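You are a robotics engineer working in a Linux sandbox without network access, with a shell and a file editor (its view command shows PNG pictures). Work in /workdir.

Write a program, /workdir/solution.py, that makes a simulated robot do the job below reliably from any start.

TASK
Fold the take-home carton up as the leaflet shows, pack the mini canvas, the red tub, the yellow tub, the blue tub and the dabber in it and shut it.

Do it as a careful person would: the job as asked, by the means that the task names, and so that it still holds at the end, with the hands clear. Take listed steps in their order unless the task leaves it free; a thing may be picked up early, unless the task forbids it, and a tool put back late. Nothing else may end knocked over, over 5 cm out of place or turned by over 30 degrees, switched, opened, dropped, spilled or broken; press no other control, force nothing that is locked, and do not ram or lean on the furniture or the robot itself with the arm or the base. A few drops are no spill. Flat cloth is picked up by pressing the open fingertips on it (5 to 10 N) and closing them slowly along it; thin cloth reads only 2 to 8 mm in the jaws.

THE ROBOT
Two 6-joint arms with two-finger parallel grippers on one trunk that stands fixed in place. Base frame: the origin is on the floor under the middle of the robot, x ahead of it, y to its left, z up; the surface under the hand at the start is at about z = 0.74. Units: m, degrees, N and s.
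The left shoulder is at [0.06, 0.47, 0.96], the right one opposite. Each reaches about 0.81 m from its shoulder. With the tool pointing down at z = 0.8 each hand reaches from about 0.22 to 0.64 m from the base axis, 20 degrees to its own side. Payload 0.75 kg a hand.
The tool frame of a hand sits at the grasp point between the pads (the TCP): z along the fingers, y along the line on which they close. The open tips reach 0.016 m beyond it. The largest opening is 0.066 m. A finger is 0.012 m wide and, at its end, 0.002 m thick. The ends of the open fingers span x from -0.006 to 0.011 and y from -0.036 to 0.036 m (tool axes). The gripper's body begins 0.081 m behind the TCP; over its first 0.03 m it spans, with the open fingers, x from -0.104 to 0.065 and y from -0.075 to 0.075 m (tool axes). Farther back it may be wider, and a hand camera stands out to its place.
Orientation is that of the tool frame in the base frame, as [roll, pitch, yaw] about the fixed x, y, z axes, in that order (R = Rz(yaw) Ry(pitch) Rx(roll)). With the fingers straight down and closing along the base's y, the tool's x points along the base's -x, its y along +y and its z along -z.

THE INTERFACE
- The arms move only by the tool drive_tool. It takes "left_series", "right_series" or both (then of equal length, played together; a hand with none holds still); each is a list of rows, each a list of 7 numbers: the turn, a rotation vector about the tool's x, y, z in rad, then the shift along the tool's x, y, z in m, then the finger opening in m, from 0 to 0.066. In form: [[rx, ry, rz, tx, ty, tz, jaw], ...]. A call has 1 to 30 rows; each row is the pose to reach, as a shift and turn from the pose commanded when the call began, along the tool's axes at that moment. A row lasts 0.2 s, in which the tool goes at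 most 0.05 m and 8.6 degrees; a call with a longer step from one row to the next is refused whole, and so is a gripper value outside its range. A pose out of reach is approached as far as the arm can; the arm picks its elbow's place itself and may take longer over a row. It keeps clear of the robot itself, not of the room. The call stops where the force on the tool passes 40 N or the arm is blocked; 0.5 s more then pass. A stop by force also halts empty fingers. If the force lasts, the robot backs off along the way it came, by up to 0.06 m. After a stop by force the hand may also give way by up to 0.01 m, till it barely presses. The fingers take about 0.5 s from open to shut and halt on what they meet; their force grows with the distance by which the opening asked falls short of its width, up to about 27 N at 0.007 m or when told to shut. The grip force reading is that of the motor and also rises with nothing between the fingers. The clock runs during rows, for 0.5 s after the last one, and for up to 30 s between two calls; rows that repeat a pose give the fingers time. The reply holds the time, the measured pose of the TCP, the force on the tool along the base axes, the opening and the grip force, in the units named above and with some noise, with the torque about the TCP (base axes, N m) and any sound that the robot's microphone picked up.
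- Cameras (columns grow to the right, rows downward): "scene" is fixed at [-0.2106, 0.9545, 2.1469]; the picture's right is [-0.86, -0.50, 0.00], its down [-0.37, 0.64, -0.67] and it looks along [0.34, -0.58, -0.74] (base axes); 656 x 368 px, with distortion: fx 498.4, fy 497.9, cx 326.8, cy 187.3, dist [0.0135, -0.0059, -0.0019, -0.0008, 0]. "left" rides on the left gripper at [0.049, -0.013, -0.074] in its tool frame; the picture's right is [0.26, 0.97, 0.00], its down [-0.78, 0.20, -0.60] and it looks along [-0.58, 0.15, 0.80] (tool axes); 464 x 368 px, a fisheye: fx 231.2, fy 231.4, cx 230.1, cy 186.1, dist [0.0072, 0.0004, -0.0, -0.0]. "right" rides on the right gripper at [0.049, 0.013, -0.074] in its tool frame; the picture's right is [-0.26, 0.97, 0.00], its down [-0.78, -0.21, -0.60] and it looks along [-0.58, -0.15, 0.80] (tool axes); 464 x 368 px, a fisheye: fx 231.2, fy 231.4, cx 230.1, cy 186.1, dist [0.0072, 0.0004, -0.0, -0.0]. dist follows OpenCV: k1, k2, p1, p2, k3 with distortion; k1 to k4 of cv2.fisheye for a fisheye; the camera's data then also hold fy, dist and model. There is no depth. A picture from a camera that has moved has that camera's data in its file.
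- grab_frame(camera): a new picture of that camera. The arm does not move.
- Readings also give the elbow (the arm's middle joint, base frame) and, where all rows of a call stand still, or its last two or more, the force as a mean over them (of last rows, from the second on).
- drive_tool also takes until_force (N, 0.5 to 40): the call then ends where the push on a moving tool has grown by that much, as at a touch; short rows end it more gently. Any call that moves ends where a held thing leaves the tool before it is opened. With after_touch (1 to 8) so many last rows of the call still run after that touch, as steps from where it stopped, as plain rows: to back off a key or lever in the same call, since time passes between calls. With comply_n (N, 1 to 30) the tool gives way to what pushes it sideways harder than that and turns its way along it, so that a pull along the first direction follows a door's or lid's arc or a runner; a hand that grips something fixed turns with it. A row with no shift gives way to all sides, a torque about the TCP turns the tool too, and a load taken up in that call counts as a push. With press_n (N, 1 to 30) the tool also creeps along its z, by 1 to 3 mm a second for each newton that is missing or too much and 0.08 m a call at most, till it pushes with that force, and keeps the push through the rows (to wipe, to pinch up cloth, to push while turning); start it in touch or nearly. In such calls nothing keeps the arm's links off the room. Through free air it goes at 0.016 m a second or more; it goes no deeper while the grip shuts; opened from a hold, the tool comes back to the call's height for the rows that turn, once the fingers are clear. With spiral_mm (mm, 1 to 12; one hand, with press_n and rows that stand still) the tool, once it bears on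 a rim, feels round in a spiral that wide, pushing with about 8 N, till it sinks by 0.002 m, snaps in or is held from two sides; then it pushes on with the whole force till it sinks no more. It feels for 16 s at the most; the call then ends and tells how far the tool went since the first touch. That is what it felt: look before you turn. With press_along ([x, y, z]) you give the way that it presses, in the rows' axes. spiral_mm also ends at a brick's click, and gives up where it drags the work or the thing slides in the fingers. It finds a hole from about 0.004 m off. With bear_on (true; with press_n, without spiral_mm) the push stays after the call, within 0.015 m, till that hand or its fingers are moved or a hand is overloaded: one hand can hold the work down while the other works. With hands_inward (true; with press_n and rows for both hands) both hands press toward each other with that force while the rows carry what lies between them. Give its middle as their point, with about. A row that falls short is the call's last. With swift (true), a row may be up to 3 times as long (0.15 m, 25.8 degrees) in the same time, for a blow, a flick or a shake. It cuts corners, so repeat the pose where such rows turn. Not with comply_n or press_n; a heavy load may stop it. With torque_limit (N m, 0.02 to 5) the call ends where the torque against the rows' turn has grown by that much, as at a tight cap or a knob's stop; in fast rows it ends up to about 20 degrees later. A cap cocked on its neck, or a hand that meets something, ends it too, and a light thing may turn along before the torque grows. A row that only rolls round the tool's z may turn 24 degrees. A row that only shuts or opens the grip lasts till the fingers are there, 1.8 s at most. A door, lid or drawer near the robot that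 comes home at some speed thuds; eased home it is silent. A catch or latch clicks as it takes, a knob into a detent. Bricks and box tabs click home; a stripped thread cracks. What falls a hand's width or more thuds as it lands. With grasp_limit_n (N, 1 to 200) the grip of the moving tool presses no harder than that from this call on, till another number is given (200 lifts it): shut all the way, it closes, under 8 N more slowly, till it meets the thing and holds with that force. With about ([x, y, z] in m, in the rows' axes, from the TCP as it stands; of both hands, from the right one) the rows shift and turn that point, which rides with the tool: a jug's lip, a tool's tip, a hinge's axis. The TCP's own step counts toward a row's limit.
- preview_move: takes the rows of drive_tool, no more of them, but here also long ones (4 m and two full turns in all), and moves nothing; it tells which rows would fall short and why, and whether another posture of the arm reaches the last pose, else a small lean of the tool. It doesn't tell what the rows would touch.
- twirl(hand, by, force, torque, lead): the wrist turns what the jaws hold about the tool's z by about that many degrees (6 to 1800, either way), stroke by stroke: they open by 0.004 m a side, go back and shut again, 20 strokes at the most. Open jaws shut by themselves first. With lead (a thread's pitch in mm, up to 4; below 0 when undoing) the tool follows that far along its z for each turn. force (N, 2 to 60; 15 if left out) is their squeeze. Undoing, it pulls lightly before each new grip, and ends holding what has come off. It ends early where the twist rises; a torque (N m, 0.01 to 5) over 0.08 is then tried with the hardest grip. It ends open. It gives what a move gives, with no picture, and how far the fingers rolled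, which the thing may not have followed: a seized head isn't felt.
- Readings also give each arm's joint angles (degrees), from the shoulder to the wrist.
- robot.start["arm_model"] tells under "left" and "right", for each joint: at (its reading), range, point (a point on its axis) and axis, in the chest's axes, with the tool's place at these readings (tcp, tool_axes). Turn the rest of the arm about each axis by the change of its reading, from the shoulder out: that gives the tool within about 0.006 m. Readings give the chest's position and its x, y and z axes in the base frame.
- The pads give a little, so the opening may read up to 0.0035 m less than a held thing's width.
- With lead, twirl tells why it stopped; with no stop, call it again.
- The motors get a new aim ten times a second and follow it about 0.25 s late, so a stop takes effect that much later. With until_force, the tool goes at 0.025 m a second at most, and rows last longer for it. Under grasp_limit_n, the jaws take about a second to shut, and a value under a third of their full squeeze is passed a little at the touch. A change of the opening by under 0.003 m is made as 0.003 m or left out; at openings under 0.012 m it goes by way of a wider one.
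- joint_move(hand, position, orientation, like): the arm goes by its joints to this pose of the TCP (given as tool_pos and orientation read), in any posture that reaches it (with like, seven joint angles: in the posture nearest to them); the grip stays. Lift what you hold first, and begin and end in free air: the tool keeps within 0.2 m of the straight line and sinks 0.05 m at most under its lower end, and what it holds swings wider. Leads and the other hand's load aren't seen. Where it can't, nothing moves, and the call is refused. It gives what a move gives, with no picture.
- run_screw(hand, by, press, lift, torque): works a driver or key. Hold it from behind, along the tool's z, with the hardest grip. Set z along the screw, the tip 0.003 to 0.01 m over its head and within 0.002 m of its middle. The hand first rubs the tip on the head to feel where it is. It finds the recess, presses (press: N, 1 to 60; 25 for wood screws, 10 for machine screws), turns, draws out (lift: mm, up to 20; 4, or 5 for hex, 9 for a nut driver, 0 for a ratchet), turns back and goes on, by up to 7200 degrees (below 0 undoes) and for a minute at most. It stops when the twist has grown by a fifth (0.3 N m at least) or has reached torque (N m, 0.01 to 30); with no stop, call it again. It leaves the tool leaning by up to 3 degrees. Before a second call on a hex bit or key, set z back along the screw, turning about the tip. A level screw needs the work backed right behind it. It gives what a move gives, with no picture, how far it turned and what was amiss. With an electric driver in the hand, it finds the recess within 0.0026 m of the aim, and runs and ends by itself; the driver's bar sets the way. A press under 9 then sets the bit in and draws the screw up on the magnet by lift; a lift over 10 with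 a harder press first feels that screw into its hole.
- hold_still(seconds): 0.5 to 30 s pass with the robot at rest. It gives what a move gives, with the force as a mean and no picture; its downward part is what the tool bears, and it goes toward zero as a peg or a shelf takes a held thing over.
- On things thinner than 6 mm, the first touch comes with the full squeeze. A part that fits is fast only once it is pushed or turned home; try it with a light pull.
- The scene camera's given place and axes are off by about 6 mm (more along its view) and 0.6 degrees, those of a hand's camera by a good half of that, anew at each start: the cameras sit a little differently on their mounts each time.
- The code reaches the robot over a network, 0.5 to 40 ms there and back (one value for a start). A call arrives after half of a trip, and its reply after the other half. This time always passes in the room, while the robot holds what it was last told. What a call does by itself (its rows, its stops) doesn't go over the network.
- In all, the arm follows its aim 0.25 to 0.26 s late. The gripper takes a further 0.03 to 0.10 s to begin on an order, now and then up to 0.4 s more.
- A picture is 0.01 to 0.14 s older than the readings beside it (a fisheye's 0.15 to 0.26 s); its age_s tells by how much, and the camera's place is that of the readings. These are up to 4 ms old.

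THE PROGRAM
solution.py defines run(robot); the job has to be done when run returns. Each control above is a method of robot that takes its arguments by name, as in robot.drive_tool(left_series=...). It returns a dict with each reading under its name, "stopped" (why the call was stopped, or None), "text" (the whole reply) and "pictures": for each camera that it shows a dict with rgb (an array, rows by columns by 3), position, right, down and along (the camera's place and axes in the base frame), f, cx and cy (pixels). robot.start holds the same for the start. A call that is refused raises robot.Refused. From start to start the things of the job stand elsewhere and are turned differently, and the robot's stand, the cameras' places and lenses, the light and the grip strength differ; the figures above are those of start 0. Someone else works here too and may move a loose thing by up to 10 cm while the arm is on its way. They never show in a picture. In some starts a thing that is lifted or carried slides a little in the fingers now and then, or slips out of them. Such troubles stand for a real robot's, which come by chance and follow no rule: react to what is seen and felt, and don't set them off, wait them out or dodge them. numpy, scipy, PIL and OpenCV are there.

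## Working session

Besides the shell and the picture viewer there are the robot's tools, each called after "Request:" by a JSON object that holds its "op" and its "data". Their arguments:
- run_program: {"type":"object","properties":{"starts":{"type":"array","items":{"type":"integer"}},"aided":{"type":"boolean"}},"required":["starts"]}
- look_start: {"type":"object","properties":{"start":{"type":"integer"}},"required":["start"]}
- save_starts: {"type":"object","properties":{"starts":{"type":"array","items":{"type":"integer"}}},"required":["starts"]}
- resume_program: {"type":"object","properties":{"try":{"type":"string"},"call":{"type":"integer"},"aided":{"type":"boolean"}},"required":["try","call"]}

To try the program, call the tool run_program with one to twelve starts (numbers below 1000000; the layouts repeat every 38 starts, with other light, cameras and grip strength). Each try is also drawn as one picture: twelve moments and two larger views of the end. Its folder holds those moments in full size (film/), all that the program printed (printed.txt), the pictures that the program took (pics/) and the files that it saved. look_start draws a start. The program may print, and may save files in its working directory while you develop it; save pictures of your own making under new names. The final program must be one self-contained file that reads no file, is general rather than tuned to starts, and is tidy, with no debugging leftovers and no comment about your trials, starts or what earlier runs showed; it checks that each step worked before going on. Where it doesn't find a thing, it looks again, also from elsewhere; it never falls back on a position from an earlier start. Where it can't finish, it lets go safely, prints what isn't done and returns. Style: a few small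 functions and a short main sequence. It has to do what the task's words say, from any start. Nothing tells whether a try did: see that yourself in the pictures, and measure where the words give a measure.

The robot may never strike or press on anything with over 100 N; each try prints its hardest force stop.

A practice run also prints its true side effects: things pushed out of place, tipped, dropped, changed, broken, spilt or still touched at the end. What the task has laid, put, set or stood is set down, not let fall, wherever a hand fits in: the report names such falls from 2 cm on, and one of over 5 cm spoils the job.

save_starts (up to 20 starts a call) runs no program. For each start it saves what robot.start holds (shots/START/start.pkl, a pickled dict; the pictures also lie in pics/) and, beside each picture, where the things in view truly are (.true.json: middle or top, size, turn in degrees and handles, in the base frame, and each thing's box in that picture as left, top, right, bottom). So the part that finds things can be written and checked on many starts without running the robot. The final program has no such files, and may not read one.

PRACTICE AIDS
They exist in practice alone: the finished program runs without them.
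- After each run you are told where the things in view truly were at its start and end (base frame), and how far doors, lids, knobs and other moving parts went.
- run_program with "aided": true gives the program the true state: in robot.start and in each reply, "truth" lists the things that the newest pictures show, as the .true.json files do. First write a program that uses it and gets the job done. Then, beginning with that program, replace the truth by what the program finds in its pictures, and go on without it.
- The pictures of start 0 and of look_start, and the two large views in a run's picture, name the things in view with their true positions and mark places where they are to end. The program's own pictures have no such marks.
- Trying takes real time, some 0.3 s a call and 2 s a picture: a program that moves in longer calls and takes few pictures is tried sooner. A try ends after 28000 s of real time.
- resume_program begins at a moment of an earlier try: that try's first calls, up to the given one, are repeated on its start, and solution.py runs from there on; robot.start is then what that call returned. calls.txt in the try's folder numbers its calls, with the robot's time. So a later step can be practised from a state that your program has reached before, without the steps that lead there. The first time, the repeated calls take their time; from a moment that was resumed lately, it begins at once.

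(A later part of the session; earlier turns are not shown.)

```bash
cd /workdir && cat dev/track0.py
```

```text
NAMES = list(PANELS)
HINGES = NAMES[1:]
def _lineage(n): return [] if n == 'base' else _lineage(PANELS[n][0]) + [n]
MOVED_BY = np.array([[j in _lineage(n) for j in HINGES] for n in NAMES])
def _edges(step=0.005):
    """Points along the panels' borders: panel, place, outward normal, and the panel creased on there (or -1)."""
    out = []
    for i, n in enumerate(NAMES):
        for o in [PANELS[n][3]] + ([s[::-1] for s in SLOTS] if n == 'base' else []):
            for a, b in zip(o, np.roll(o, -1, 0)):
                L = np.linalg.norm(b - a); m = np.array([(b - a)[1], -(b - a)[0]]) / L; k = round(L / step)
                for t in (np.arange(k) + .5) / max(k, 1):
                    p = a + (b - a) * t
                    near = [j for j, c in enumerate(NAMES) if j != i and inside(PANELS[c][3], (p + 0.0005 * m)[None])[0]]
                    if not near or near[0] > i:
                        out += [(i, (*p, z), (*m, 0), near[0] if near else -1) for z in (0, CARD)]
    return [np.array(c) for c in zip(*out)]
E_PANEL, E_POINT, E_OUT, E_CREASE = _edges()
def _hull(o):
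    v = o[ConvexHull(o).vertices]; d = np.roll(v, -1, 0) - v; m = np.c_[d[:, 1], -d[:, 0]] / np.linalg.norm(d, axis=1)[:, None]
    return m, (m * v).sum(1)
HULLS = [_hull(PANELS[n][3]) for n in NAMES]

def panel_hits(F, eye, points):
    """For each panel, where the line of sight to each point meets it (1 is at the point), or inf."""
    out = np.full((len(NAMES), len(points)), np.inf)
    for i, (m, c) in enumerate(HULLS):
        I = inv(F[i]); e = apply(I, eye); d = apply(I, points) - e
        for z in (0.0003, CARD - 0.0003):
            t = (z - e[2]) / np.where(abs(d[:, 2]) < 1e-9, 1e-9, d[:, 2])
            ok = (((e[:2] + d[:, :2] * t[:, None]) @ m.T - c).max(1) < -0.0003) & (t > 0)
            out[i] = np.minimum(out[i], np.where(ok, t, np.inf))
    return out

def turned(T, w, d):
    return pose(Rot.from_rotvec(w).as_matrix() @ T[:3, :3], T[:3, 3] + d)

class Belief:
    """A Kalman filter over the carton's pose, its crease angles and the errors of both arms."""
    CARTON, ANGLES, ARM = slice(0, 6), slice(6, 20), {'left': slice(20, 29), 'right': slice(29, 38)}
    def __init__(s, C):
        s.C0 = C; s.x = np.zeros(38)
        arm = [*np.radians([.5, .6, .8, 2, 2, 2]), .002, .002, .002]
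        s.P = np.diag(np.array([.002, .002, .05, .015, .015, .0002] + [.003] * 14 + arm * 2) ** 2)
    def carton(s, x=None):
        x = s.x if x is None else x; return turned(s.C0, x[:3], x[3:6])
    def angles(s): return dict(zip(HINGES, np.degrees(s.x[s.ANGLES])))
    def frames(s, x=None):
        x = s.x if x is None else x; F = fold(dict(zip(HINGES, np.degrees(x[s.ANGLES])))); C = s.carton(x)
        return np.array([C @ F[n] for n in NAMES])
    def reset(s, i, value, sd):
        s.x[i] = value; s.P[i, :] = s.P[:, i] = 0; s.P[i, i] = sd ** 2
    def expect(s, name, deg, sd): s.reset(6 + HINGES.index(name), np.radians(deg), np.radians(sd))
    def loosen(s, part, sd): s.P[part, part] += np.diag(np.square(sd))
    def shaken(s, shift, turn, tilt=0.):
        """The carton may have slid, turned and tipped by about this much (m, degrees)."""
        s.C0 = s.carton(); s.x[:6] = 0
        s.loosen(s.CARTON, [*np.radians([tilt, tilt, turn]), shift, shift, np.radians(tilt) * .08])
    def level(s):
        C = s.carton(); s.C0 = pose(rot(Z, np.degrees(np.arctan2(C[1, 0], C[0, 0]))), [*C[:2, 3], TABLE_Z]); s.x[:6] = 0
        for i, sd in ((0, .002), (1, .002), (5, .0002)): s.reset(i, 0, sd)
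    @staticmethod
    def arm_jacobian(h, q):
        T, P, A = chain(h, q)
        return np.block([[A.T, np.zeros((3, 3))], [np.cross(A, T[:3, 3] - P).T, np.eye(3)]])
    def true_tool(s, h, T, q, x=None, sign=1):
        e = sign * s.arm_jacobian(h, q) @ (s.x if x is None else x)[s.ARM[h]]; return turned(T, e[:3], e[3:])

    def sight(s, cam, h, T, q, mount, x):
        """The edges in view: pixel, normal, kind, and the normal shift's derivative by the state."""
        F = s.frames(x); tool = s.true_tool(h, T, q, x); eye = tool @ mount
        R = F[E_PANEL, :3, :3]; top = E_POINT[:, 2] > 0; crease = E_CREASE >= 0
        bend = np.where(crease, x[5 + E_CREASE], 0)
        local = E_POINT - E_OUT * (top * np.tan(np.clip(bend, 0, 2.1) / 2) * CARD / 2)[:, None]
        p = np.einsum('nij,nj->ni', R, local) + F[E_PANEL, :3, 3]; m = np.einsum('nij,nj->ni', R, E_OUT)
        up = R[:, :, 2] * np.where(top, 1, -1)[:, None]; v = eye[:3, 3] - p; far = np.linalg.norm(v, axis=1)
        face, cut = (up * v).sum(1) / far > 0.05, (m * v).sum(1) / far > 0.05
        uv = cam.project(p, eye); H, W = cam.rgb.shape[:2]
        k = np.flatnonzero((face | cut & ~crease) & (uv > 3).all(1) & (uv < [W - 4, H - 4]).all(1) & (p[:, 2] > TABLE_Z - .02))
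        hits = panel_hits(F, eye[:3, 3], p[k]); col = np.arange(len(k))
        hits[E_PANEL[k], col] = np.inf; hits[np.where(crease[k], E_CREASE[k], E_PANEL[k]), col] = np.inf
        first = hits.min(0); keep = first > 1 - 0.0005 / far[k]; k = k[keep]; backed = np.isfinite(first[keep])
        p, uv, face, cut, crease = p[k], uv[k], face[k], cut[k], crease[k]
        D = np.stack([(cam.project(p + 1e-4 * e, eye) - uv) / 1e-4 for e in np.eye(3)], -1)
        t = np.einsum('nij,nj->ni', D, np.cross(up[k], m[k])); size = np.linalg.norm(t, axis=1); t /= size[:, None]
        n = np.c_[t[:, 1], -t[:, 0]]; g = np.einsum('ni,nij->nj', n, D)
        flip = np.sign((g * np.where(face[:, None], m[k], up[k])).sum(1))[:, None]; n, g = n * flip, g * flip
        kind = np.where(crease, np.where(abs(bend[k]) < .45, 3, 2), np.where(face, np.where(cut | ~backed, 0, 2), 1))
        band = np.where(cut, abs((g * up[k]).sum(1)) * CARD, 0)
        J = np.zeros((len(k), 38)); J[:, :3] = np.cross(p - F[0, :3, 3], g); J[:, 3:6] = g
        for j, name in enumerate(HINGES):
            J[:, 6 + j] = MOVED_BY[E_PANEL[k], j] * (np.cross(p - apply(F[j + 1], PANELS[name][1]), g) @ (F[j + 1, :3, :3] @ PANELS[name][2]))
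        J[:, s.ARM[h]] = -np.c_[np.cross(p - tool[:3, 3], g), g] @ s.arm_jacobian(h, q)
        weight = np.clip(size * 0.005 / 4, 0, 1) * np.where((kind == 1) & (band < 2.5), 0, 1) * np.array([1, .5, .5, .25])[kind]
        k2 = weight > 0
        return uv[k2], n[k2], kind[k2], J[k2], weight[k2], E_PANEL[k][k2]

    @staticmethod
    def profiles(grey, blind, uv, n, kind, reach):
        """How strongly the picture shows each edge at each shift along its normal."""
        d = np.arange(-reach - 2, reach + 2.1, 0.5 if reach < 8 else 1.); step = round(1 / (d[1] - d[0]))
        def sample(img, side, border):
            w = (uv[:, None] + n[:, None] * d[None, :, None] + side * n[:, None, ::-1] * [1, -1]).astype(np.float32)
            return cv2.remap(img, w[..., 0], w[..., 1], cv2.INTER_LINEAR, borderValue=border)
        g = sum(sample(grey, a, 0) for a in (-2, 0, 2)) / 3; a = 2 * step; mid = g[:, a:-a]
        fall = g[:, step:-3 * step] - g[:, 3 * step:-step]
        e = np.choose(kind[:, None], [fall, -fall, 1.5 * abs(fall), 3 * (np.minimum(g[:, :-2 * a], g[:, 2 * a:]) - mid)])
        hidden = sample(blind, 0, 1)[:, a:-a] > 0
        return d[a:-a], np.where(hidden, 0, np.clip(e, 0, None)), hidden[:, hidden.shape[1] // 2]

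    def update(s, pic, h, T, q, mount):
        """Fits the model to a hand camera's picture. Returns the share of edges found, for each panel and in all."""
        cam = Cam(pic); view = (cam, h, T, q, mount)
        light = np.percentile(cam.rgb[..., 0], 90)
        blind = cv2.dilate(cv2.morphologyEx((cam.rgb.max(2) < 0.36 * light).astype(np.uint8), cv2.MORPH_OPEN, np.ones((6, 6))), np.ones((7, 7))).astype(np.float32)
        log = np.log(cam.rgb[..., 0].astype(np.float32) + 0.25 * light)
        x = s.x.copy(); info = np.linalg.inv(s.P); P = s.P
        for round_, keep in enumerate((1, .6, .35, .2, .12, .07, .04, 0, 0)):
            uv, n, kind, J, weight, panel = s.sight(*view, x)
            if len(uv) < 15: return {}, 0.
            sd = np.clip(keep * np.sqrt(((J @ s.P) * J).sum(1)), 0, 20) + 0.8
            reach = int(min(40, 2.5 * np.percentile(sd, 90)))
            d, e, hidden = s.profiles(cv2.GaussianBlur(log, (0, 0), 0.6 + reach / 25), blind, uv, n, kind, reach)
            peak = (e >= np.roll(e, 1, 1)) & (e > np.roll(e, -1, 1)); peak[:, [0, -1]] = False
            like = peak * np.clip((e - 0.012) / 0.08, 0, 1) * (1 + e)
            lo, hi = np.roll(e, 1, 1), np.roll(e, -1, 1)
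            at = d + (d[1] - d[0]) * np.clip((hi - lo) / (2 * (2 * e - lo - hi) + 1e-6), -.5, .5)
            dx = np.zeros(38)
            for _ in range(4):
                w = like * np.exp(-0.5 * ((at - (J @ dx)[:, None]) / sd[:, None]) ** 2)
                total = w.sum(1); r = (w * at).sum(1) / (total + 1e-9)
                w = weight * ~hidden * total / (total + 0.15) / (2 * sd) ** 2
                A = J.T @ (J * w[:, None]) + info
                dx = np.linalg.solve(A, J.T @ (w * r) - info @ (x - s.x))
            x += dx
        found = (total > 0.2) * weight * ~hidden; seen = weight * ~hidden * (kind < 2)
        share = {n: ((found * (kind < 2))[panel == i].sum(), seen[panel == i].sum()) for i, n in enumerate(NAMES)}
        s.debug = (uv, n, kind, hidden, total, r)
        s.fit = x, np.linalg.inv(A)
        return share, (found * (kind < 2)).sum() / (seen.sum() + 5)
    def accept(s): s.x, s.P = s.fit[0], (s.fit[1] + s.fit[1].T) / 2
```

```bash
cd /workdir && cat sim/sim.py sim/go.py; cat dev/p4.py dev/f4.py
```

```text
"""Local stand-in for the robot and the carton (development only)."""
import mujoco, numpy as np, cv2, copy, pickle
from scipy.spatial.transform import Rotation as Rot, Slerp
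import types
K=types.ModuleType('K')
for f in ('core0','cam0','model0','kin0'): exec(open('/workdir/dev/'+f+'.py').read(),K.__dict__)
pose,inv,apply,rot,HANDS=K.pose,K.inv,K.apply,K.rot,K.HANDS
S=lambda a:' '.join('%.6g'%x for x in np.ravel(a))
def quat(R): return Rot.from_matrix(R).as_quat()[[3,0,1,2]]
NAME={'sideL':'left side','sideR':'right side','fearL':'left front ear','fearR':'right front ear','bearL':'left back ear','bearR':'right back ear','front':'front wall','top':'wall top','inner':'inner wall','back':'back wall','lid':'lid','flap':'lid flap','wingL':'left lid wing','wingR':'right lid wing'}
LEN={'side':187,'fear':43,'bear':43,'fron':187,'top':180,'inne':180,'back':184,'lid':173,'flap':163,'wing':171}
DEF=dict(mu_f=1.1,mu_t=.5,mu_c=.4,My=.009,ear=1.,limit=178,neg=-60,setk=.52,kp=[58,175,150,60,37,10.4],fr=[.2,2.6,1.3,.6,.25,.13],sag=.76,off=0.,edge=.28,C=(.40,-.08,0.),seed=0,items=None,boards=None)
LIM=np.array([[-175,175],[-104,70],[2,178],[-175,175],[-105,126],[-175,175]])
def xml(P):
    A=[];B=[];act=[];eq=[];ex=[]
    for s,n in((1,'p'),(-1,'m')):
        v=[(x,s*y,z) for z,xs,ys in((16,(-1.2,8.6),(0,2.2)),(-60,(-27.5,24.5),(7,33))) for x in xs for y in ys]
        A.append(f'<mesh name="f{n}" vertex="{S(np.array(v)/1000)}"/>')
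    for h in HANDS:
        ct,ca=(2,1|4|8) if h=='left' else (4,1|2|8)
        def g(name,body,rgb='.25 .25 .28',mu=.5): return f'<geom name="{h}:{name}" {body} contype="{ct}" conaffinity="{ca}" rgba="{rgb} 1" priority="2" friction="{mu} .002 .0001" mass="0"/>'
        def box(name,x,y,z,rgb='.3 .3 .33'):
            b=np.array([x,y,z])/1000; return g(name,f'type="box" pos="{S(b.mean(1))}" size="{S(abs(b[:,1]-b[:,0])/2)}"',rgb)
        I=lambda m,p='0 0 0',i=1e-3:f'<inertial pos="{p}" mass="{m}" diaginertia="{i} {i} {i}"/>'
        def J(i,ax): return f'<joint name="{h}{i}" axis="{ax}" damping="{P["kp"][i]*.1}" armature="{[.1,.395,.383,.14,.02,.01][i]}" frictionloss="{P["fr"][i]}" solreffriction=".004 1" solimpfriction=".99 .999 .001"/>'
        col='.45 .2 .2' if h=='right' else '.2 .25 .5'
        fing=''.join(f'<body name="{h}f{n}" gravcomp="1">{I(.05,i=1e-5)}<joint name="{h}f{n}" type="slide" axis="0 {s} 0" range="-.0005 .0331" armature=".2" damping="150"/>{g("finger"+n,f"""type="mesh" mesh="f{n}" """,col,P["mu_f"])}{box("root"+n,(-25,22),(s*7,s*30),(-81,-60))}</body>' for s,n in((1,'p'),(-1,'m')))
        B.append(f'''<body pos="{S(K.SHOULDER[h])}" gravcomp="1">{I(.5)}{J(0,"0 0 1")}
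<body gravcomp="1">{I(.8,".02 0 .2",.007)}{J(1,"0 1 0")}{g("upper",'type="capsule" size=".028" fromto="0 0 0 0 0 .3"')}
<body pos=".06 0 .3" gravcomp="1">{I(.3,".1 0 0")}{J(2,"0 1 0")}{g("fore",'type="capsule" size=".028" fromto="0 0 0 .3 0 0"')}
<body pos=".2 0 0" gravcomp="1">{I(.4,".05 0 0")}{J(3,"1 0 0")}
<body pos=".1 0 0" gravcomp="1">{I(.12,".04 0 0",1e-4)}{J(4,"0 1 0")}
<body gravcomp="1">{I(.6,".1 0 0")}{J(5,"1 0 0")}
<body name="{h}" pos="{K.HAND} 0 0" quat="{S(quat(K.TOOL))}">
{box("rail",(-20,20),(-75,75),(-103,-81))}{box("motor",(-35,15),(-16,16),(-140,-95))}{box("housing",(-104,-45),(-28,28),(-142,-98))}{box("fisheye",(20,65),(-28,28),(-99,-76),".1 .4 .1")}
{g("wrist",'type="capsule" size=".03" fromto="0 0 -.14 0 0 -.2"')}{fing}</body></body></body></body></body></body></body>''')
        act+= [f'<position joint="{h}{i}" kp="{P["kp"][i]}"/>' for i in range(6)]+[f'<position joint="{h}fp" kp="15400" forcelimited="true" forcerange="-54 54"/>']
        eq.append(f'<joint joint1="{h}fp" joint2="{h}fm" solref=".004 1" solimp=".999 .9999 .001"/>')
    def panel(n):
        par,hp,ax,o=K.PANELS[n]
        if n=='inner': polys=[np.array([(-89.7,-151.5),(89.7,-151.5),(86.6,-196.1),(-86.6,-196.1)])/1000]
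        else: polys=[o]
        t=f'<body name="{n}" '+(f'pos="{P["C"][0]} {P["C"][1]} .74" quat="{S(quat(rot([0,0,1],P["C"][2])))}"><freejoint name="base"/>' if par is None else
           f'><joint name="{n}" pos="{S(hp)}" axis="{S(ax)}" range="{P["neg"]} {100 if n in("top","inner") and P.get("stiff_top") else P["limit"]}" armature="3e-5" damping=".004" stiffness="1" frictionloss="{.012*LEN[n[:4]]/187}" solreflimit=".004 1" solimplimit=".99 .999 .001"/>')
        for k,o in enumerate(polys):
            A.append(f'<mesh name="{n}{k}" vertex="{S([(x,y,z) for x,y in o for z in (0,K.CARD)])}"/>')
            t+=f'<geom name="{n}" type="mesh" mesh="{n}{k}" density="170" contype="1" conaffinity="15" rgba=".95 .93 .88 1" friction="{P["mu_c"]} .002 .0001"/>'
        return t+''.join(panel(c) for c,p in K.PANELS.items() if p[0]==n)+'</body>'
    B.append(panel('base'))
    for a,b in(('front','inner'),('base','top')): ex.append(f'<exclude body1="{a}" body2="{b}"/>')
    for name,(x,y,yaw) in (P['items'] or {}).items():
        sh='type="cylinder" size=".018 .01"' if 'tub' in name else 'type="box" size=".035 .025 .008"' if 'canvas' in name else 'type="box" size=".045 .0085 .0085"'
        B.append(f'<body name="{name}" pos="{x} {y} .7565" quat="{S(quat(rot([0,0,1],yaw)))}"><freejoint/><geom name="{name}" {sh} mass=".02" contype="1" conaffinity="15" rgba=".8 .5 .1 1" friction=".5"/></body>')
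    W=''.join(f'<geom name="board{k}" type="box" size=".045 .12 .003" pos="{x} {y} .743" quat="{S(quat(rot([0,0,1],yaw)))}" contype="8" conaffinity="7" rgba=".5 .3 .15 1"/>' for k,(x,y,yaw) in enumerate(P['boards'] or []))
    return f'''<mujoco><option timestep=".002" cone="elliptic" impratio="10" integrator="implicitfast" noslip_iterations="0"><flag multiccd="enable"/></option>
<default><geom solref=".008 1" solimp=".995 .999 .0005" condim="3"/></default><asset>{"".join(A)}</asset><worldbody>
<geom name="table" type="box" pos="{P["edge"]+.5} 0 .72" size=".5 .8 .02" contype="8" conaffinity="7" priority="1" friction="{P["mu_t"]} .002 .0001" rgba=".5 .65 .58 1"/>
<geom name="platform" type="box" pos="0 0 .79" size=".18 .6 .04" contype="8" conaffinity="7" rgba=".35 .35 .35 1"/>{W}
{"".join(B)}</worldbody><contact>{"".join(ex)}</contact><equality>{"".join(eq)}</equality><actuator>{"".join(act)}</actuator></mujoco>'''
class Refused(Exception): pass
class Sim:
    Refused=Refused; is_sim=True
    def __init__(s,**kw):
        s.P=P={**DEF,**kw}; s.m=m=mujoco.MjModel.from_xml_string(xml(P)); s.d=d=mujoco.MjData(m)
        s.rng=np.random.default_rng(P['seed'])
        s.off={h:s.rng.normal(size=6)*[.35,.35,.5,1.2,1.2,1.2]*P['off'] for h in HANDS}
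        s.qa={h:m.joint(h+'0').qposadr[0] for h in HANDS}; s.va={h:m.joint(h+'0').dofadr[0] for h in HANDS}; s.ua={'left':0,'right':7}
        s.names=[n for n in K.PANELS if n!='base']; s.ca=np.array([m.joint(n).qposadr[0] for n in s.names]); s.cj=np.array([m.joint(n).id for n in s.names])
        s.My=np.array([P['My']*LEN[n[:4]]/187*(P['ear'] if 'ear' in n else 1) for n in s.names])
        s.hi=np.full(14,14.); s.rest=np.zeros(14); s.latched=False
        s.cmd={};s.q={};s.jaw={};s.limit={h:27. for h in HANDS}
        for h,p in(('left',[.33,.11,.98]),('right',[.40,-.23,.98])): s.place(h,pose(K.down(),p),.066)
        s.queue=[]; s.hits={}; s.frames=[]; s.watch=None; s.peak=0
        s.crease(); mujoco.mj_forward(m,d); s.wait(.1); s.start=s.reply(None)
    def place(s,h,T,jaw):
        q=K.solve(h,T)[0]; s.cmd[h]=T; s.q[h]=q; s.jaw[h]=jaw; a=s.qa[h]
        s.d.qpos[a:a+6]=s.mj(h,q); s.d.qpos[a+6:a+8]=jaw/2; s.d.ctrl[s.ua[h]:s.ua[h]+7]=[*s.mj(h,q),jaw/2]; s.queue=[]
    def setfold(s,ang):
        for n,a in ang.items():
            i=s.names.index(n); s.d.qpos[s.ca[i]]=np.radians(a); s.rest[i]=a; s.hi[i]=a/.6+14
        s.crease(); mujoco.mj_forward(s.m,s.d)
    def mj(s,h,q): return np.radians(q+s.off[h]-[0,0,90,0,0,0])
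    def joints(s,h): return np.degrees(s.d.qpos[s.qa[h]:s.qa[h]+6])-s.off[h]+[0,0,90,0,0,0]
    def ang(s): return dict(zip(s.names,np.degrees(s.d.qpos[s.ca])))
    def crease(s):
        th=np.degrees(s.d.qpos[s.ca]); k=s.P['setk']
        s.rest=np.maximum(s.rest,np.where(th>s.rest,.6*(th-14),-99)); s.rest=np.minimum(s.rest,th+17)
        stiff=s.My*57.3; rest=s.rest.copy()
        i=[s.names.index(n) for n in('front','top','inner')]
        if not s.latched and abs(th[i[0]]-90)<6 and abs(th[i].sum()-270)<3 and abs(th[i[0]]+th[i[1]]-180)<20: s.latched=True; s.click=True
        if s.latched: rest[i]=90; stiff[i]=[10,3,3]
        s.m.jnt_stiffness[s.cj]=stiff; s.m.qpos_spring[s.ca]=np.radians(rest)
    def body(s,n): b=s.d.body(n); return pose(b.xmat.reshape(3,3),b.xpos)
    def wrench(s,h):
        q=s.joints(h); T,P,A=K.chain(h,q); J=np.vstack([np.cross(A,T[:3,3]-P).T,A.T]); u=s.ua[h]
        tau=s.d.actuator_force[u:u+6]+s.d.qfrc_applied[s.va[h]:s.va[h]+6]*.5-np.array(s.P['kp'])*.1*s.d.qvel[s.va[h]:s.va[h]+6]
        W=np.diag([1,1,1,.02,.02,.02]); Jt=J.T@W
        return -W@np.linalg.solve(Jt.T@Jt+2e-3*np.eye(6),Jt.T@tau)
    def contacts(s):
        out={}; f=np.zeros(6)
        for i,c in enumerate(s.d.contact):
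            mujoco.mj_contactForce(s.m,s.d,i,f); a,b=s.m.geom(c.geom1).name,s.m.geom(c.geom2).name
            F=c.frame.reshape(3,3).T@f[:3]
            if ':' in b and ':' not in a: a,b,F=b,a,-F
            out[a,b]=out.get((a,b),0)+F
        return out
    def touch(s):
        R=s.body('base')[:3,:3]
        return ' '.join(f'{a[0]+a[a.index(":"):] if ":" in a else a}>{b}{(R.T@F).round(0).astype(int).tolist()}'.replace(', ',',').replace('finger','') for (a,b),F in s.contacts().items() if np.linalg.norm(F)>.6 and 'table' not in (a,b) or (':' in a and np.linalg.norm(F)>.6))
    def tick(s):
        """0.02 s"""
        s.queue.append({h:np.r_[s.mj(h,s.q[h]),s.jaw[h]/2-(.004 if s.jaw[h]<=0 else 0)] for h in HANDS})
        if len(s.queue)>7:
            c=s.queue.pop(0)
            for h in HANDS:
                u=s.ua[h]; s.d.ctrl[u:u+7]=c[h]; s.m.actuator_forcerange[u+6]=[-2*s.limit[h]-.1,54]
                s.d.qfrc_applied[s.va[h]+1]=s.P['sag']
        for k in range(2): s.crease(); mujoco.mj_step(s.m,s.d,5)
        s.n=getattr(s,'n',0)+1
        if s.n%5==0:
            for (a,b),F in s.contacts().items():
                if ':' in a and ('finger' not in a or ':' in b or b=='platform'): s.hits[a,b]=max(s.hits.get((a,b),0),round(np.linalg.norm(F),1))
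            if s.watch: s.watch(s)
    def wait(s,t):
        for _ in range(round(t/.02)): s.tick()
    def truth(s):
        C=s.body('base'); out=[dict(name='take-home carton',centre=apply(C,[0,0,.0014]).round(3).tolist(),yaw=round(float(np.degrees(np.arctan2(C[1,0],C[0,0])))),tilt=round(float(np.degrees(np.arccos(min(1,C[2,2]))))))]
        return out+[dict(name='take-home carton '+NAME[n],now=round(float(a),1)) for n,a in s.ang().items()]
    def reply(s,stopped,text=''):
        r=dict(stopped=stopped,text=text,clock=round(s.d.time,2),pictures={},truth=s.truth())
        if getattr(s,'click',False): r['text']+='\nsound: a click'; s.click=False
        for h in HANDS:
            q=s.joints(h); T=K.chain(h,q)[0]; w=s.wrench(h); a=s.qa[h]; qq=q*([-1,1,1,-1,1,-1] if h=='left' else 1)
            r.update({h+'_tool_pos':T[:3,3].round(4).tolist(),h+'_orientation':Rot.from_matrix(T[:3,:3]).as_euler('xyz',degrees=True).round(1).tolist(),h+'_wrist_force':w[:3].round(1).tolist(),h+'_ft_torque':w[3:].round(2).tolist(),
              h+'_finger_gap':round(max(0,s.d.qpos[a+6]+s.d.qpos[a+7]),4),h+'_grasp_force':round(max(0,-s.d.actuator_force[s.ua[h]+6]/2),1),h+'_joint angles':np.insert(qq,2,0).round(1).tolist()})
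        return r
    def ik(s,h,T):
        q,L=K.solve(h,T,s.q[h]); bad=(q<LIM[:,0])|(q>LIM[:,1])
        if L>.604: return None,'too far'
        if bad.any(): return None,f'joint {bad.argmax()} at its end {q.round(0)}'
        if abs(q-s.q[h]).max()>25: return None,f'posture {s.q[h].round(0)} {q.round(0)}'
        return q,''
    def drive_tool(s,left_series=None,right_series=None,until_force=None,grasp_limit_n=None,swift=False,**kw):
        assert not kw,kw
        ser={h:np.array(x) for h,x in(('left',left_series),('right',right_series)) if x is not None}; n=len(next(iter(ser.values())))
        if not 1<=n<=30 or any(len(x)!=n for x in ser.values()): raise Refused('rows')
        path={h:[s.cmd[h]]+[s.cmd[h]@pose(Rot.from_rotvec(r[:3]).as_matrix(),r[3:6]) for r in x] for h,x in ser.items()}
        k=3 if swift else 1
        for h,P in path.items():
            if (ser[h][:,6]<0).any() or (ser[h][:,6]>.066).any(): raise Refused('jaw')
            for a,b in zip(P,P[1:]):
                D=inv(a)@b; rv=np.degrees(Rot.from_matrix(D[:3,:3]).as_rotvec())
                if np.linalg.norm(D[:3,3])>.05*k or np.linalg.norm(rv)>(24 if np.linalg.norm(rv[:2])<.01 else 8.6*k): raise Refused(f'long step {D[:3,3]} {rv}')
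            if grasp_limit_n: s.limit[h]=min(27.,grasp_limit_n)
        F0={h:s.wrench(h)[:3] for h in ser}; stopped=None; text=''
        for i in range(n):
            D={h:inv(P[i])@P[i+1] for h,P in path.items()}; steps=10
            if until_force: steps=max(10,int(max(np.linalg.norm(x[:3,3]) for x in D.values())/.025/.02))
            j0=dict(s.jaw); rv={h:Rot.from_matrix(x[:3,:3]).as_rotvec() for h,x in D.items()}
            for t in np.arange(1,steps+1)/steps:
                for h in ser:
                    T=path[h][i]@pose(Rot.from_rotvec(rv[h]*t).as_matrix(),D[h][:3,3]*t); q,why=s.ik(h,T)
                    if q is None: text=f'{h} hand out of reach: row {i+1} {why}'; break
                    s.q[h]=q; s.cmd[h]=T; s.jaw[h]=ser[h][i,6]
                if text: break
                s.tick()
                if s.n%2==0:
                    for h in ser:
                        F=s.wrench(h)[:3]; d=path[h][i+1][:3,3]-path[h][i][:3,3]; s.peak=max(s.peak,np.linalg.norm(F))
                        if np.linalg.norm(F)>40 and np.linalg.norm(F)>np.linalg.norm(F0[h]): stopped='force'
                        if until_force and np.linalg.norm(d)>1e-6 and -(F-F0[h])@d/np.linalg.norm(d)>until_force: stopped='touch'
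                if stopped: break
            if stopped or text: break
            if all(np.allclose(x,np.eye(4),atol=1e-7) for x in D.values()) and any(j0[h]!=s.jaw[h] for h in ser): s.wait(.4)
        if stopped or text:
            for h in ser: s.q[h]=s.joints(h); s.cmd[h]=K.chain(h,s.q[h])[0]
        s.wait(.5); return s.reply(stopped,text)
    def hold_still(s,seconds): s.wait(seconds); return s.reply(None)
    def picture(s,h):
        if not hasattr(Sim,'PIC'):
            Sim.PIC=pickle.load(open('/workdir/shots/3/start.pkl','rb'))['pictures']; x,y=np.meshgrid(np.arange(464),np.arange(368))
            Sim.RAY={k:K.Cam(Sim.PIC[k]).ray(np.c_[x.ravel(),y.ravel()]) for k in HANDS}
        sg=1 if h=='left' else -1
        M=pose(Rot.from_matrix(np.array([[.26*sg,.97,0],[-.78,.205*sg,-.6],[-.58,.15*sg,.8]]).T).as_matrix(),[.049,-.013*sg,-.074])
        E=s.body(h)@M; rays=Sim.RAY[h]@E[:3,:3].T; gid,dist,nrm=s.cast(E[:3,3],rays,(h+':fisheye',h+':rail','platform'))
        im=s.m.geom_rgba[gid,:3].copy(); im[gid<0]=.6
        for i in np.unique(gid[gid>=0]):
            n=s.m.geom(i).name; j=np.flatnonzero(gid==i)
            if ':' in n: im[j]=.17
            if n in K.PANELS:
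                F=s.body(n); p=apply(inv(F),E[:3,3]+rays[j]*dist[j,None]); im[j[abs(nrm[j]@F[:3,2])<.5]]=[.4,.3,.2]
                if n=='base':
                    for o in K.SLOTS: im[j[K.inside(o,p[:,:2])]]=[.3,.38,.35]
                else:
                    _,hp,ax,_=K.PANELS[n]; im[j[abs((p-hp)@np.cross(ax,[0,0,1]))<.001]]*=.88
        im=(im*(.6+.38*abs(nrm@K.unit([.3,.2,.9])))[:,None]).reshape(368,464,3)*255
        im=(cv2.GaussianBlur(im,(0,0),.8)+s.rng.normal(size=im.shape)*2).clip(0,255).astype(np.uint8)
        E=K.chain(h,s.joints(h))[0]@M
        return dict(Sim.PIC[h],rgb=im,position=E[:3,3],right=E[:3,0],down=E[:3,1],along=E[:3,2])
    def grab_frame(s,camera): return dict(s.reply(None),pictures={camera:s.picture(camera)})
    def state(s):
        keep={k:copy.deepcopy(v) for k,v in s.__dict__.items() if k not in('m','d','watch','frames')}
        return keep,s.d.qpos.copy(),s.d.qvel.copy(),s.d.ctrl.copy(),s.d.time
    def restore(s,st):
        s.__dict__.update(copy.deepcopy(st[0])); s.d.qpos[:],s.d.qvel[:],s.d.ctrl[:],s.d.time=st[1:]; s.crease(); mujoco.mj_forward(s.m,s.d)
    def hulls(s):
        from scipy.spatial import ConvexHull
        H=[]; ring=np.c_[np.cos(np.arange(12)*np.pi/6),np.sin(np.arange(12)*np.pi/6)]
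        for i in range(s.m.ngeom):
            t,z=s.m.geom_type[i],s.m.geom_size[i]
            if t==7: k=s.m.geom_dataid[i]; v=s.m.mesh_vert[s.m.mesh_vertadr[k]:][:s.m.mesh_vertnum[k]]
            elif t==6: v=np.array([(a,b,c) for a in(-1,1) for b in(-1,1) for c in(-1,1)])*z
            else: v=np.array([(*(r*z[0]*k),e*(z[1]+(z[0]*l if t==3 else 0))) for r in ring for e in(-1,1) for k,l in(((1,0),(.6,.8)) if t==3 else((1,0),))])
            H.append(np.unique(ConvexHull(v).equations.round(6),axis=0))
        return H
    def cast(s,eye,rays,hide=('platform',)):
        if not hasattr(Sim,'H') or len(Sim.H)!=s.m.ngeom: Sim.H=s.hulls()
        n=len(rays); gid=np.full(n,-1); dist=np.full(n,9.); nrm=np.zeros((n,3))
        for i,E in enumerate(Sim.H):
            if any(k in s.m.geom(i).name for k in hide): continue
            c=s.d.geom_xpos[i]-eye; R=s.d.geom_xmat[i].reshape(3,3); b=rays@c
            j=np.flatnonzero(c@c-b*b<s.m.geom_rbound[i]**2); N=E[:,:3]@R.T
            den=rays[j]@N.T; den[den==0]=1e-12; t=(N@c-E[:,3])/den
            tin=np.where(den<0,t,-9); k=tin.argmax(1); tin=tin.max(1); ok=(tin<np.where(den>0,t,9).min(1))&(tin>0)&(tin<dist[j])
            j=j[ok]; gid[j]=i; dist[j]=tin[ok]; nrm[j]=N[k[ok]]
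        return gid,dist,nrm
    def view(s,az=200,el=30,at=(0,0,30),width=.5,size=(320,240),tag=''):
        C=s.body('base'); c=C[:3,3]+np.array(at)/1000; d=-rot([0,0,1],az)@rot([0,1,0],-el)@[1,0,0]
        r=K.unit(np.cross(d,[0,0,1])); dn=np.cross(d,r); W,H=size; D=1.2
        x,y=np.meshgrid(np.arange(W)-W/2,np.arange(H)-H/2); rays=d*D+(x[...,None]*r+y[...,None]*dn)*width/W
        rays=(rays/np.linalg.norm(rays,axis=-1,keepdims=True)).reshape(-1,3)
        gid,dist,nrm=s.cast(c-d*D,rays,('platform','upper'))
        im=(s.m.geom_rgba[gid,:3]*(.55+.3*abs(nrm@K.unit([.3,.5,.8]))+.25*abs(nrm@d))[:,None]).clip(0,1); im[gid<0]=.85
        im=im.reshape(H,W,3); G=gid.reshape(H,W); e=(G!=np.roll(G,1,0))|(G!=np.roll(G,1,1)); im[e]*=.55
        im=np.ascontiguousarray((im[...,::-1]*255).astype(np.uint8)); cv2.putText(im,tag,(3,12),0,.42,(0,0,200),1)
        s.frames.append(im); return im
    def sheet(s,cols=4,fn='/workdir/scratch/a.png'):
        ims=list(s.frames)
        while len(ims)%cols: ims.append(ims[0]*0)
        cv2.imwrite(fn,np.vstack([np.hstack(ims[i:i+cols]) for i in range(0,len(ims),cols)]))
if __name__=='__main__':
    import time; t=time.time(); s=Sim(); print(time.time()-t, s.m.body_subtreemass[s.m.body('base').id]); t=time.time(); s.wait(2); print(time.time()-t)
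    print(s.reply(None)); t=time.time(); s.view(width=.9); s.setfold({n:90 for n in s.names if n not in('lid',)}); s.view(az=-60,width=.9); print(time.time()-t); s.wait(1); print(s.ang(),s.touch()); s.view(az=-60); s.sheet(3)
"""python3 sim/go.py file.py ['kw=..'] : runs main() of dev/file in the local model"""
import sys,time as _t; sys.path.insert(0,'/workdir/sim')
from sim import *
PARTS=('geo1','cam0','model0','kin0','track0','rig1')
def load(files,**kw):
    ns={}; fold=kw.pop('fold',None); opts=kw.pop('opts',{})
    s=Sim(**kw)
    if fold: s.setfold(fold); s.wait(.1)
    s.start=s.reply(None); s.start['pictures']={h:s.picture(h) for h in HANDS}; ns['SIM']=s; ns['OPT']=opts
    for f in [*PARTS,'lab1',*files]:
        fn='/workdir/dev/'+f.replace('.py','')+'.py'; exec(compile(open(fn).read(),fn,'exec'),ns)
    class T:
        sleep=staticmethod(s.wait)
    ns['time']=T
    return s,ns
if __name__=='__main__':
    kw=eval('dict(%s)'%(sys.argv[2] if len(sys.argv)>2 else '')); cols=kw.pop('cols',4); t=_t.time()
    s,ns=load(sys.argv[1].split(','),**kw); ns['run'](s)
    if s.frames: s.sheet(cols)
    print('wall',round(_t.time()-t,1),'peak',round(s.peak))
def rim(L,th): return np.array([L*cosd(th)+1.4*sind(th),L*sind(th)-1.4-1.4*cosd(th)])
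def compass(L,d,b,th):
    """Tilt, opening and lever of a hand with one tip d inside the crease, the other finger b past the flap's edge."""
    e=rim(L,th)+[d,0]; w=np.sqrt(max(e@e-b*b,1)); t=np.degrees(np.arctan2(e[1],e[0])-np.arctan2(b,w))
    if th<t+85: return t,w-.092*b,L
    e=rim(L-b,th)+[d,0]; return np.degrees(np.arctan2(e[1],e[0])),np.hypot(*e),L-b
def plan_stroke(L,th0,top,tmax=44,rmin=16,m=6):
    best=None
    for d in (np.arange(7,58,2.) if th0>27 else [7]):
        e=rim(L,th0)+[d,0]; t0=-2.7 if th0<6 else -1; most=e[1]*cosd(t0)-e[0]*sind(t0)
        for b in np.arange(most,min(most-.1,8),-2):
            if compass(L,d,b,th0)[1]+m>66: continue
            th=th0
            while th<top:
                t,w,r=compass(L,d,b,th+2); e=rim(L,th+2)+[d,0]
                if t>tmax or r<rmin or e[0]*cosd(t)+e[1]*sind(t)<4: break
                th+=2
            score=min(th,top)+(L-b)*.2*(th>100)+b*.2*(th<=100)-d*.1*(th<=100)
            if not best or score>best[0]: best=score,d,b,min(th,top)
    return best[1:]
class Fork:
    def __init__(s,g,h,n,v,L,lean=0,side=None):
        s.g,s.h,s.n,s.v,s.L=g,h,n,v,L; s.H=crease(g,n,v/1000); s.a=g.arm[h]
        s.lean=lean*np.sign(s.H[:3,1]@(s.H[:3,3]-SHOULDER[h]))
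        s.sd=side or best_side(h,lambda k:fork(s.H,k,20,(-5,0),OPEN,s.lean))
    def at(s,tilt,inner,gap): return fork(s.H,s.sd,tilt,inner,gap/1000,s.lean)
    def see(s,tag): s.g.see(s.h,tag); s.H=crease(s.g,s.n,s.v/1000); return s.g.belief.angles()[s.n]
    def come(s):
        g=s.g; g.swing({s.h:s.at(-2.7,(-8,45),66)},{s.h:OPEN}); return s.see('high')
    def stroke(s,top=178,N=15,S=12,m=6,log=3,hold=0,tmax=44):
        g,h,L=s.g,s.h,s.L; th=g.belief.angles()[s.n]; d,b,top=plan_stroke(L,th,top,tmax); print(f'plan from {th:.0f} d {d} b {b:.1f} top {top:.0f}')
        t0,w,_=compass(L,d,b,th); w0=min(66,w+m)
        T=s.at(t0,(-d,5),w0); g.go(h,T,w0/1000); g.settle({h:T},tries=1); s.see('low')
        g.drive({h:[(s.at(t0,(-d,z),w0),w0/1000,(0,0,-k*N)) for z,k in((3,0),(0,.3),(0,.6),(0,.6))]}); g.state('pressed',h)
        seq=[(s.at(t0,(-d,0),w),(w-9)/1000,(0,0,-N*.7))]*2
        for k in np.linspace(0,1,13)[1:]**1.2:
            a=th+(top-th)*k; t,w,r=compass(L,d,b,a); f=300/r*min(1,(a-th)/(16+th*.8))
            seq.append((s.at(t,(-d,0),w),max(0,w-(9 if a<t+85 else 1+f/4))/1000,(0,0,-N+f*min(0,cosd(a))*.7)))
        g.drive({h:seq[:2]},grasp_limit_n=S); g.state('squeezed',h)
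        for i in range(2,14,12//log): g.drive({h:seq[i:i+12//log]}); g.state('roll',h)
        if hold: g.take(g.robot.hold_still(seconds=hold)); g.state('held',h)
        s.see('top'); g.state('top',h)
        back=[]
        for a in np.linspace(top,top*.45-8,4)[1:]:
            t,w,r=compass(L,d,b,max(a,th)); back.append((s.at(t,(-d,0),min(66,w+3)),min(66,w+3)/1000,(0,0,-5)))
        g.drive({h:back+[(s.at(t,(-d,6),66),OPEN,(0,0,0))]}); th=s.see('free'); g.state('free',h); return th
    def squeeze(s,top=135,N=6,log=True,hold=0):
        g,h,L=s.g,s.h,s.L; th=g.belief.angles()[s.n]; w0=rim(L,th)[0]+3+6; e=L*sind(th)
        T=s.at(0,(-4,5),w0); g.go(h,T,w0/1000); g.settle({h:T},.002,1); s.see('low')
        g.go(h,s.at(0,(-3,0),w0),None,(0,0,-N),grasp_limit_n=200); g.state('down',h); seq=[]
        for t in np.linspace(0,1,9)[1:]:
            w=L*cosd(th)*(1-t); phi=np.degrees(np.arctan2(e,w)); tau=(top-90)*min(1,t*1.2)*.5; r=L-np.hypot(e,w); A=phi+tau
            seq.append((s.at(tau,(r*cosd(A)-3,r*sind(A)-1),w+3),max(0,w-5)/1000,(0,0,-N)))
        for tau in ((top-90)*.75,top-90): A=90+tau; seq.append((s.at(tau,(r*cosd(A)-2,r*sind(A)-2),3),0,(0,0,-4)))
        for x in ([seq[:2],seq[2:4],seq[4:6],seq[6:8],seq[8:]] if log else [seq]): g.drive({h:x}); g.state('squeeze',h)
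        if hold: g.take(g.robot.hold_still(seconds=hold)); g.state('held',h)
        s.see('top')
        g.go(h,s.at(-10,(r*cosd(80)-3,r),3),0); g.go(h,s.at(-10,(-12,r+5),40),.04); th=s.see('free'); g.state('free',h); return th
def main(g):
    f=Fork(g,'right',OPT.get('n','sideL'),OPT.get('v',-40),48.5,OPT.get('lean',15))
    if SIM: f.come()
    for k in range(5):
        th=f.stroke(S=10 if k<1 else 13,N=18,hold=6*(k==0),tmax=42,log=2); mark(g,'stroke')
        if th>80: break
```

```bash
cd /workdir && ls start0 start0/pics pics runs/020_start15 runs/020_start15/* | head -80; cat start0/pics/000_scene.true.json 2>/dev/null | head -c 3000
```

```text
runs/020_start15/calls.txt
runs/020_start15/film.png
runs/020_start15/log.pkl
runs/020_start15/log.txt
runs/020_start15/printed.txt
runs/020_start15/solution.py
runs/020_start15/states.pkl

pics:

runs/020_start15:
calls.txt
film
film.png
log.pkl
log.txt
pics
printed.txt
solution.py
states.pkl

runs/020_start15/film:
00_0s.png
01_5s.png
02_16s.png
03_22s.png
04_32s.png
05_38s.png
06_50s.png
07_57s.png
08_68s.png
09_74s.png
10_87s.png
11_92s.png

runs/020_start15/pics:
051_right.json
051_right.png
054_right.json
054_right.png
061_right.json
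061_right.png
064_right.json
064_right.png
067_right.json
067_right.png
073_right.json
073_right.png
075_right.json
075_right.png
079_right.json
079_right.png
085_right.json
085_right.png
087_right.json
087_right.png
090_right.json
090_right.png
096_right.json
096_right.png
099_right.json
099_right.png
102_right.json
102_right.png
108_right.json
108_right.png
110_right.json
110_right.png

start0:
pics

start0/pics:
000_left.json
000_left.png
000_right.json
000_right.png
000_scene.json
000_scene.png
```

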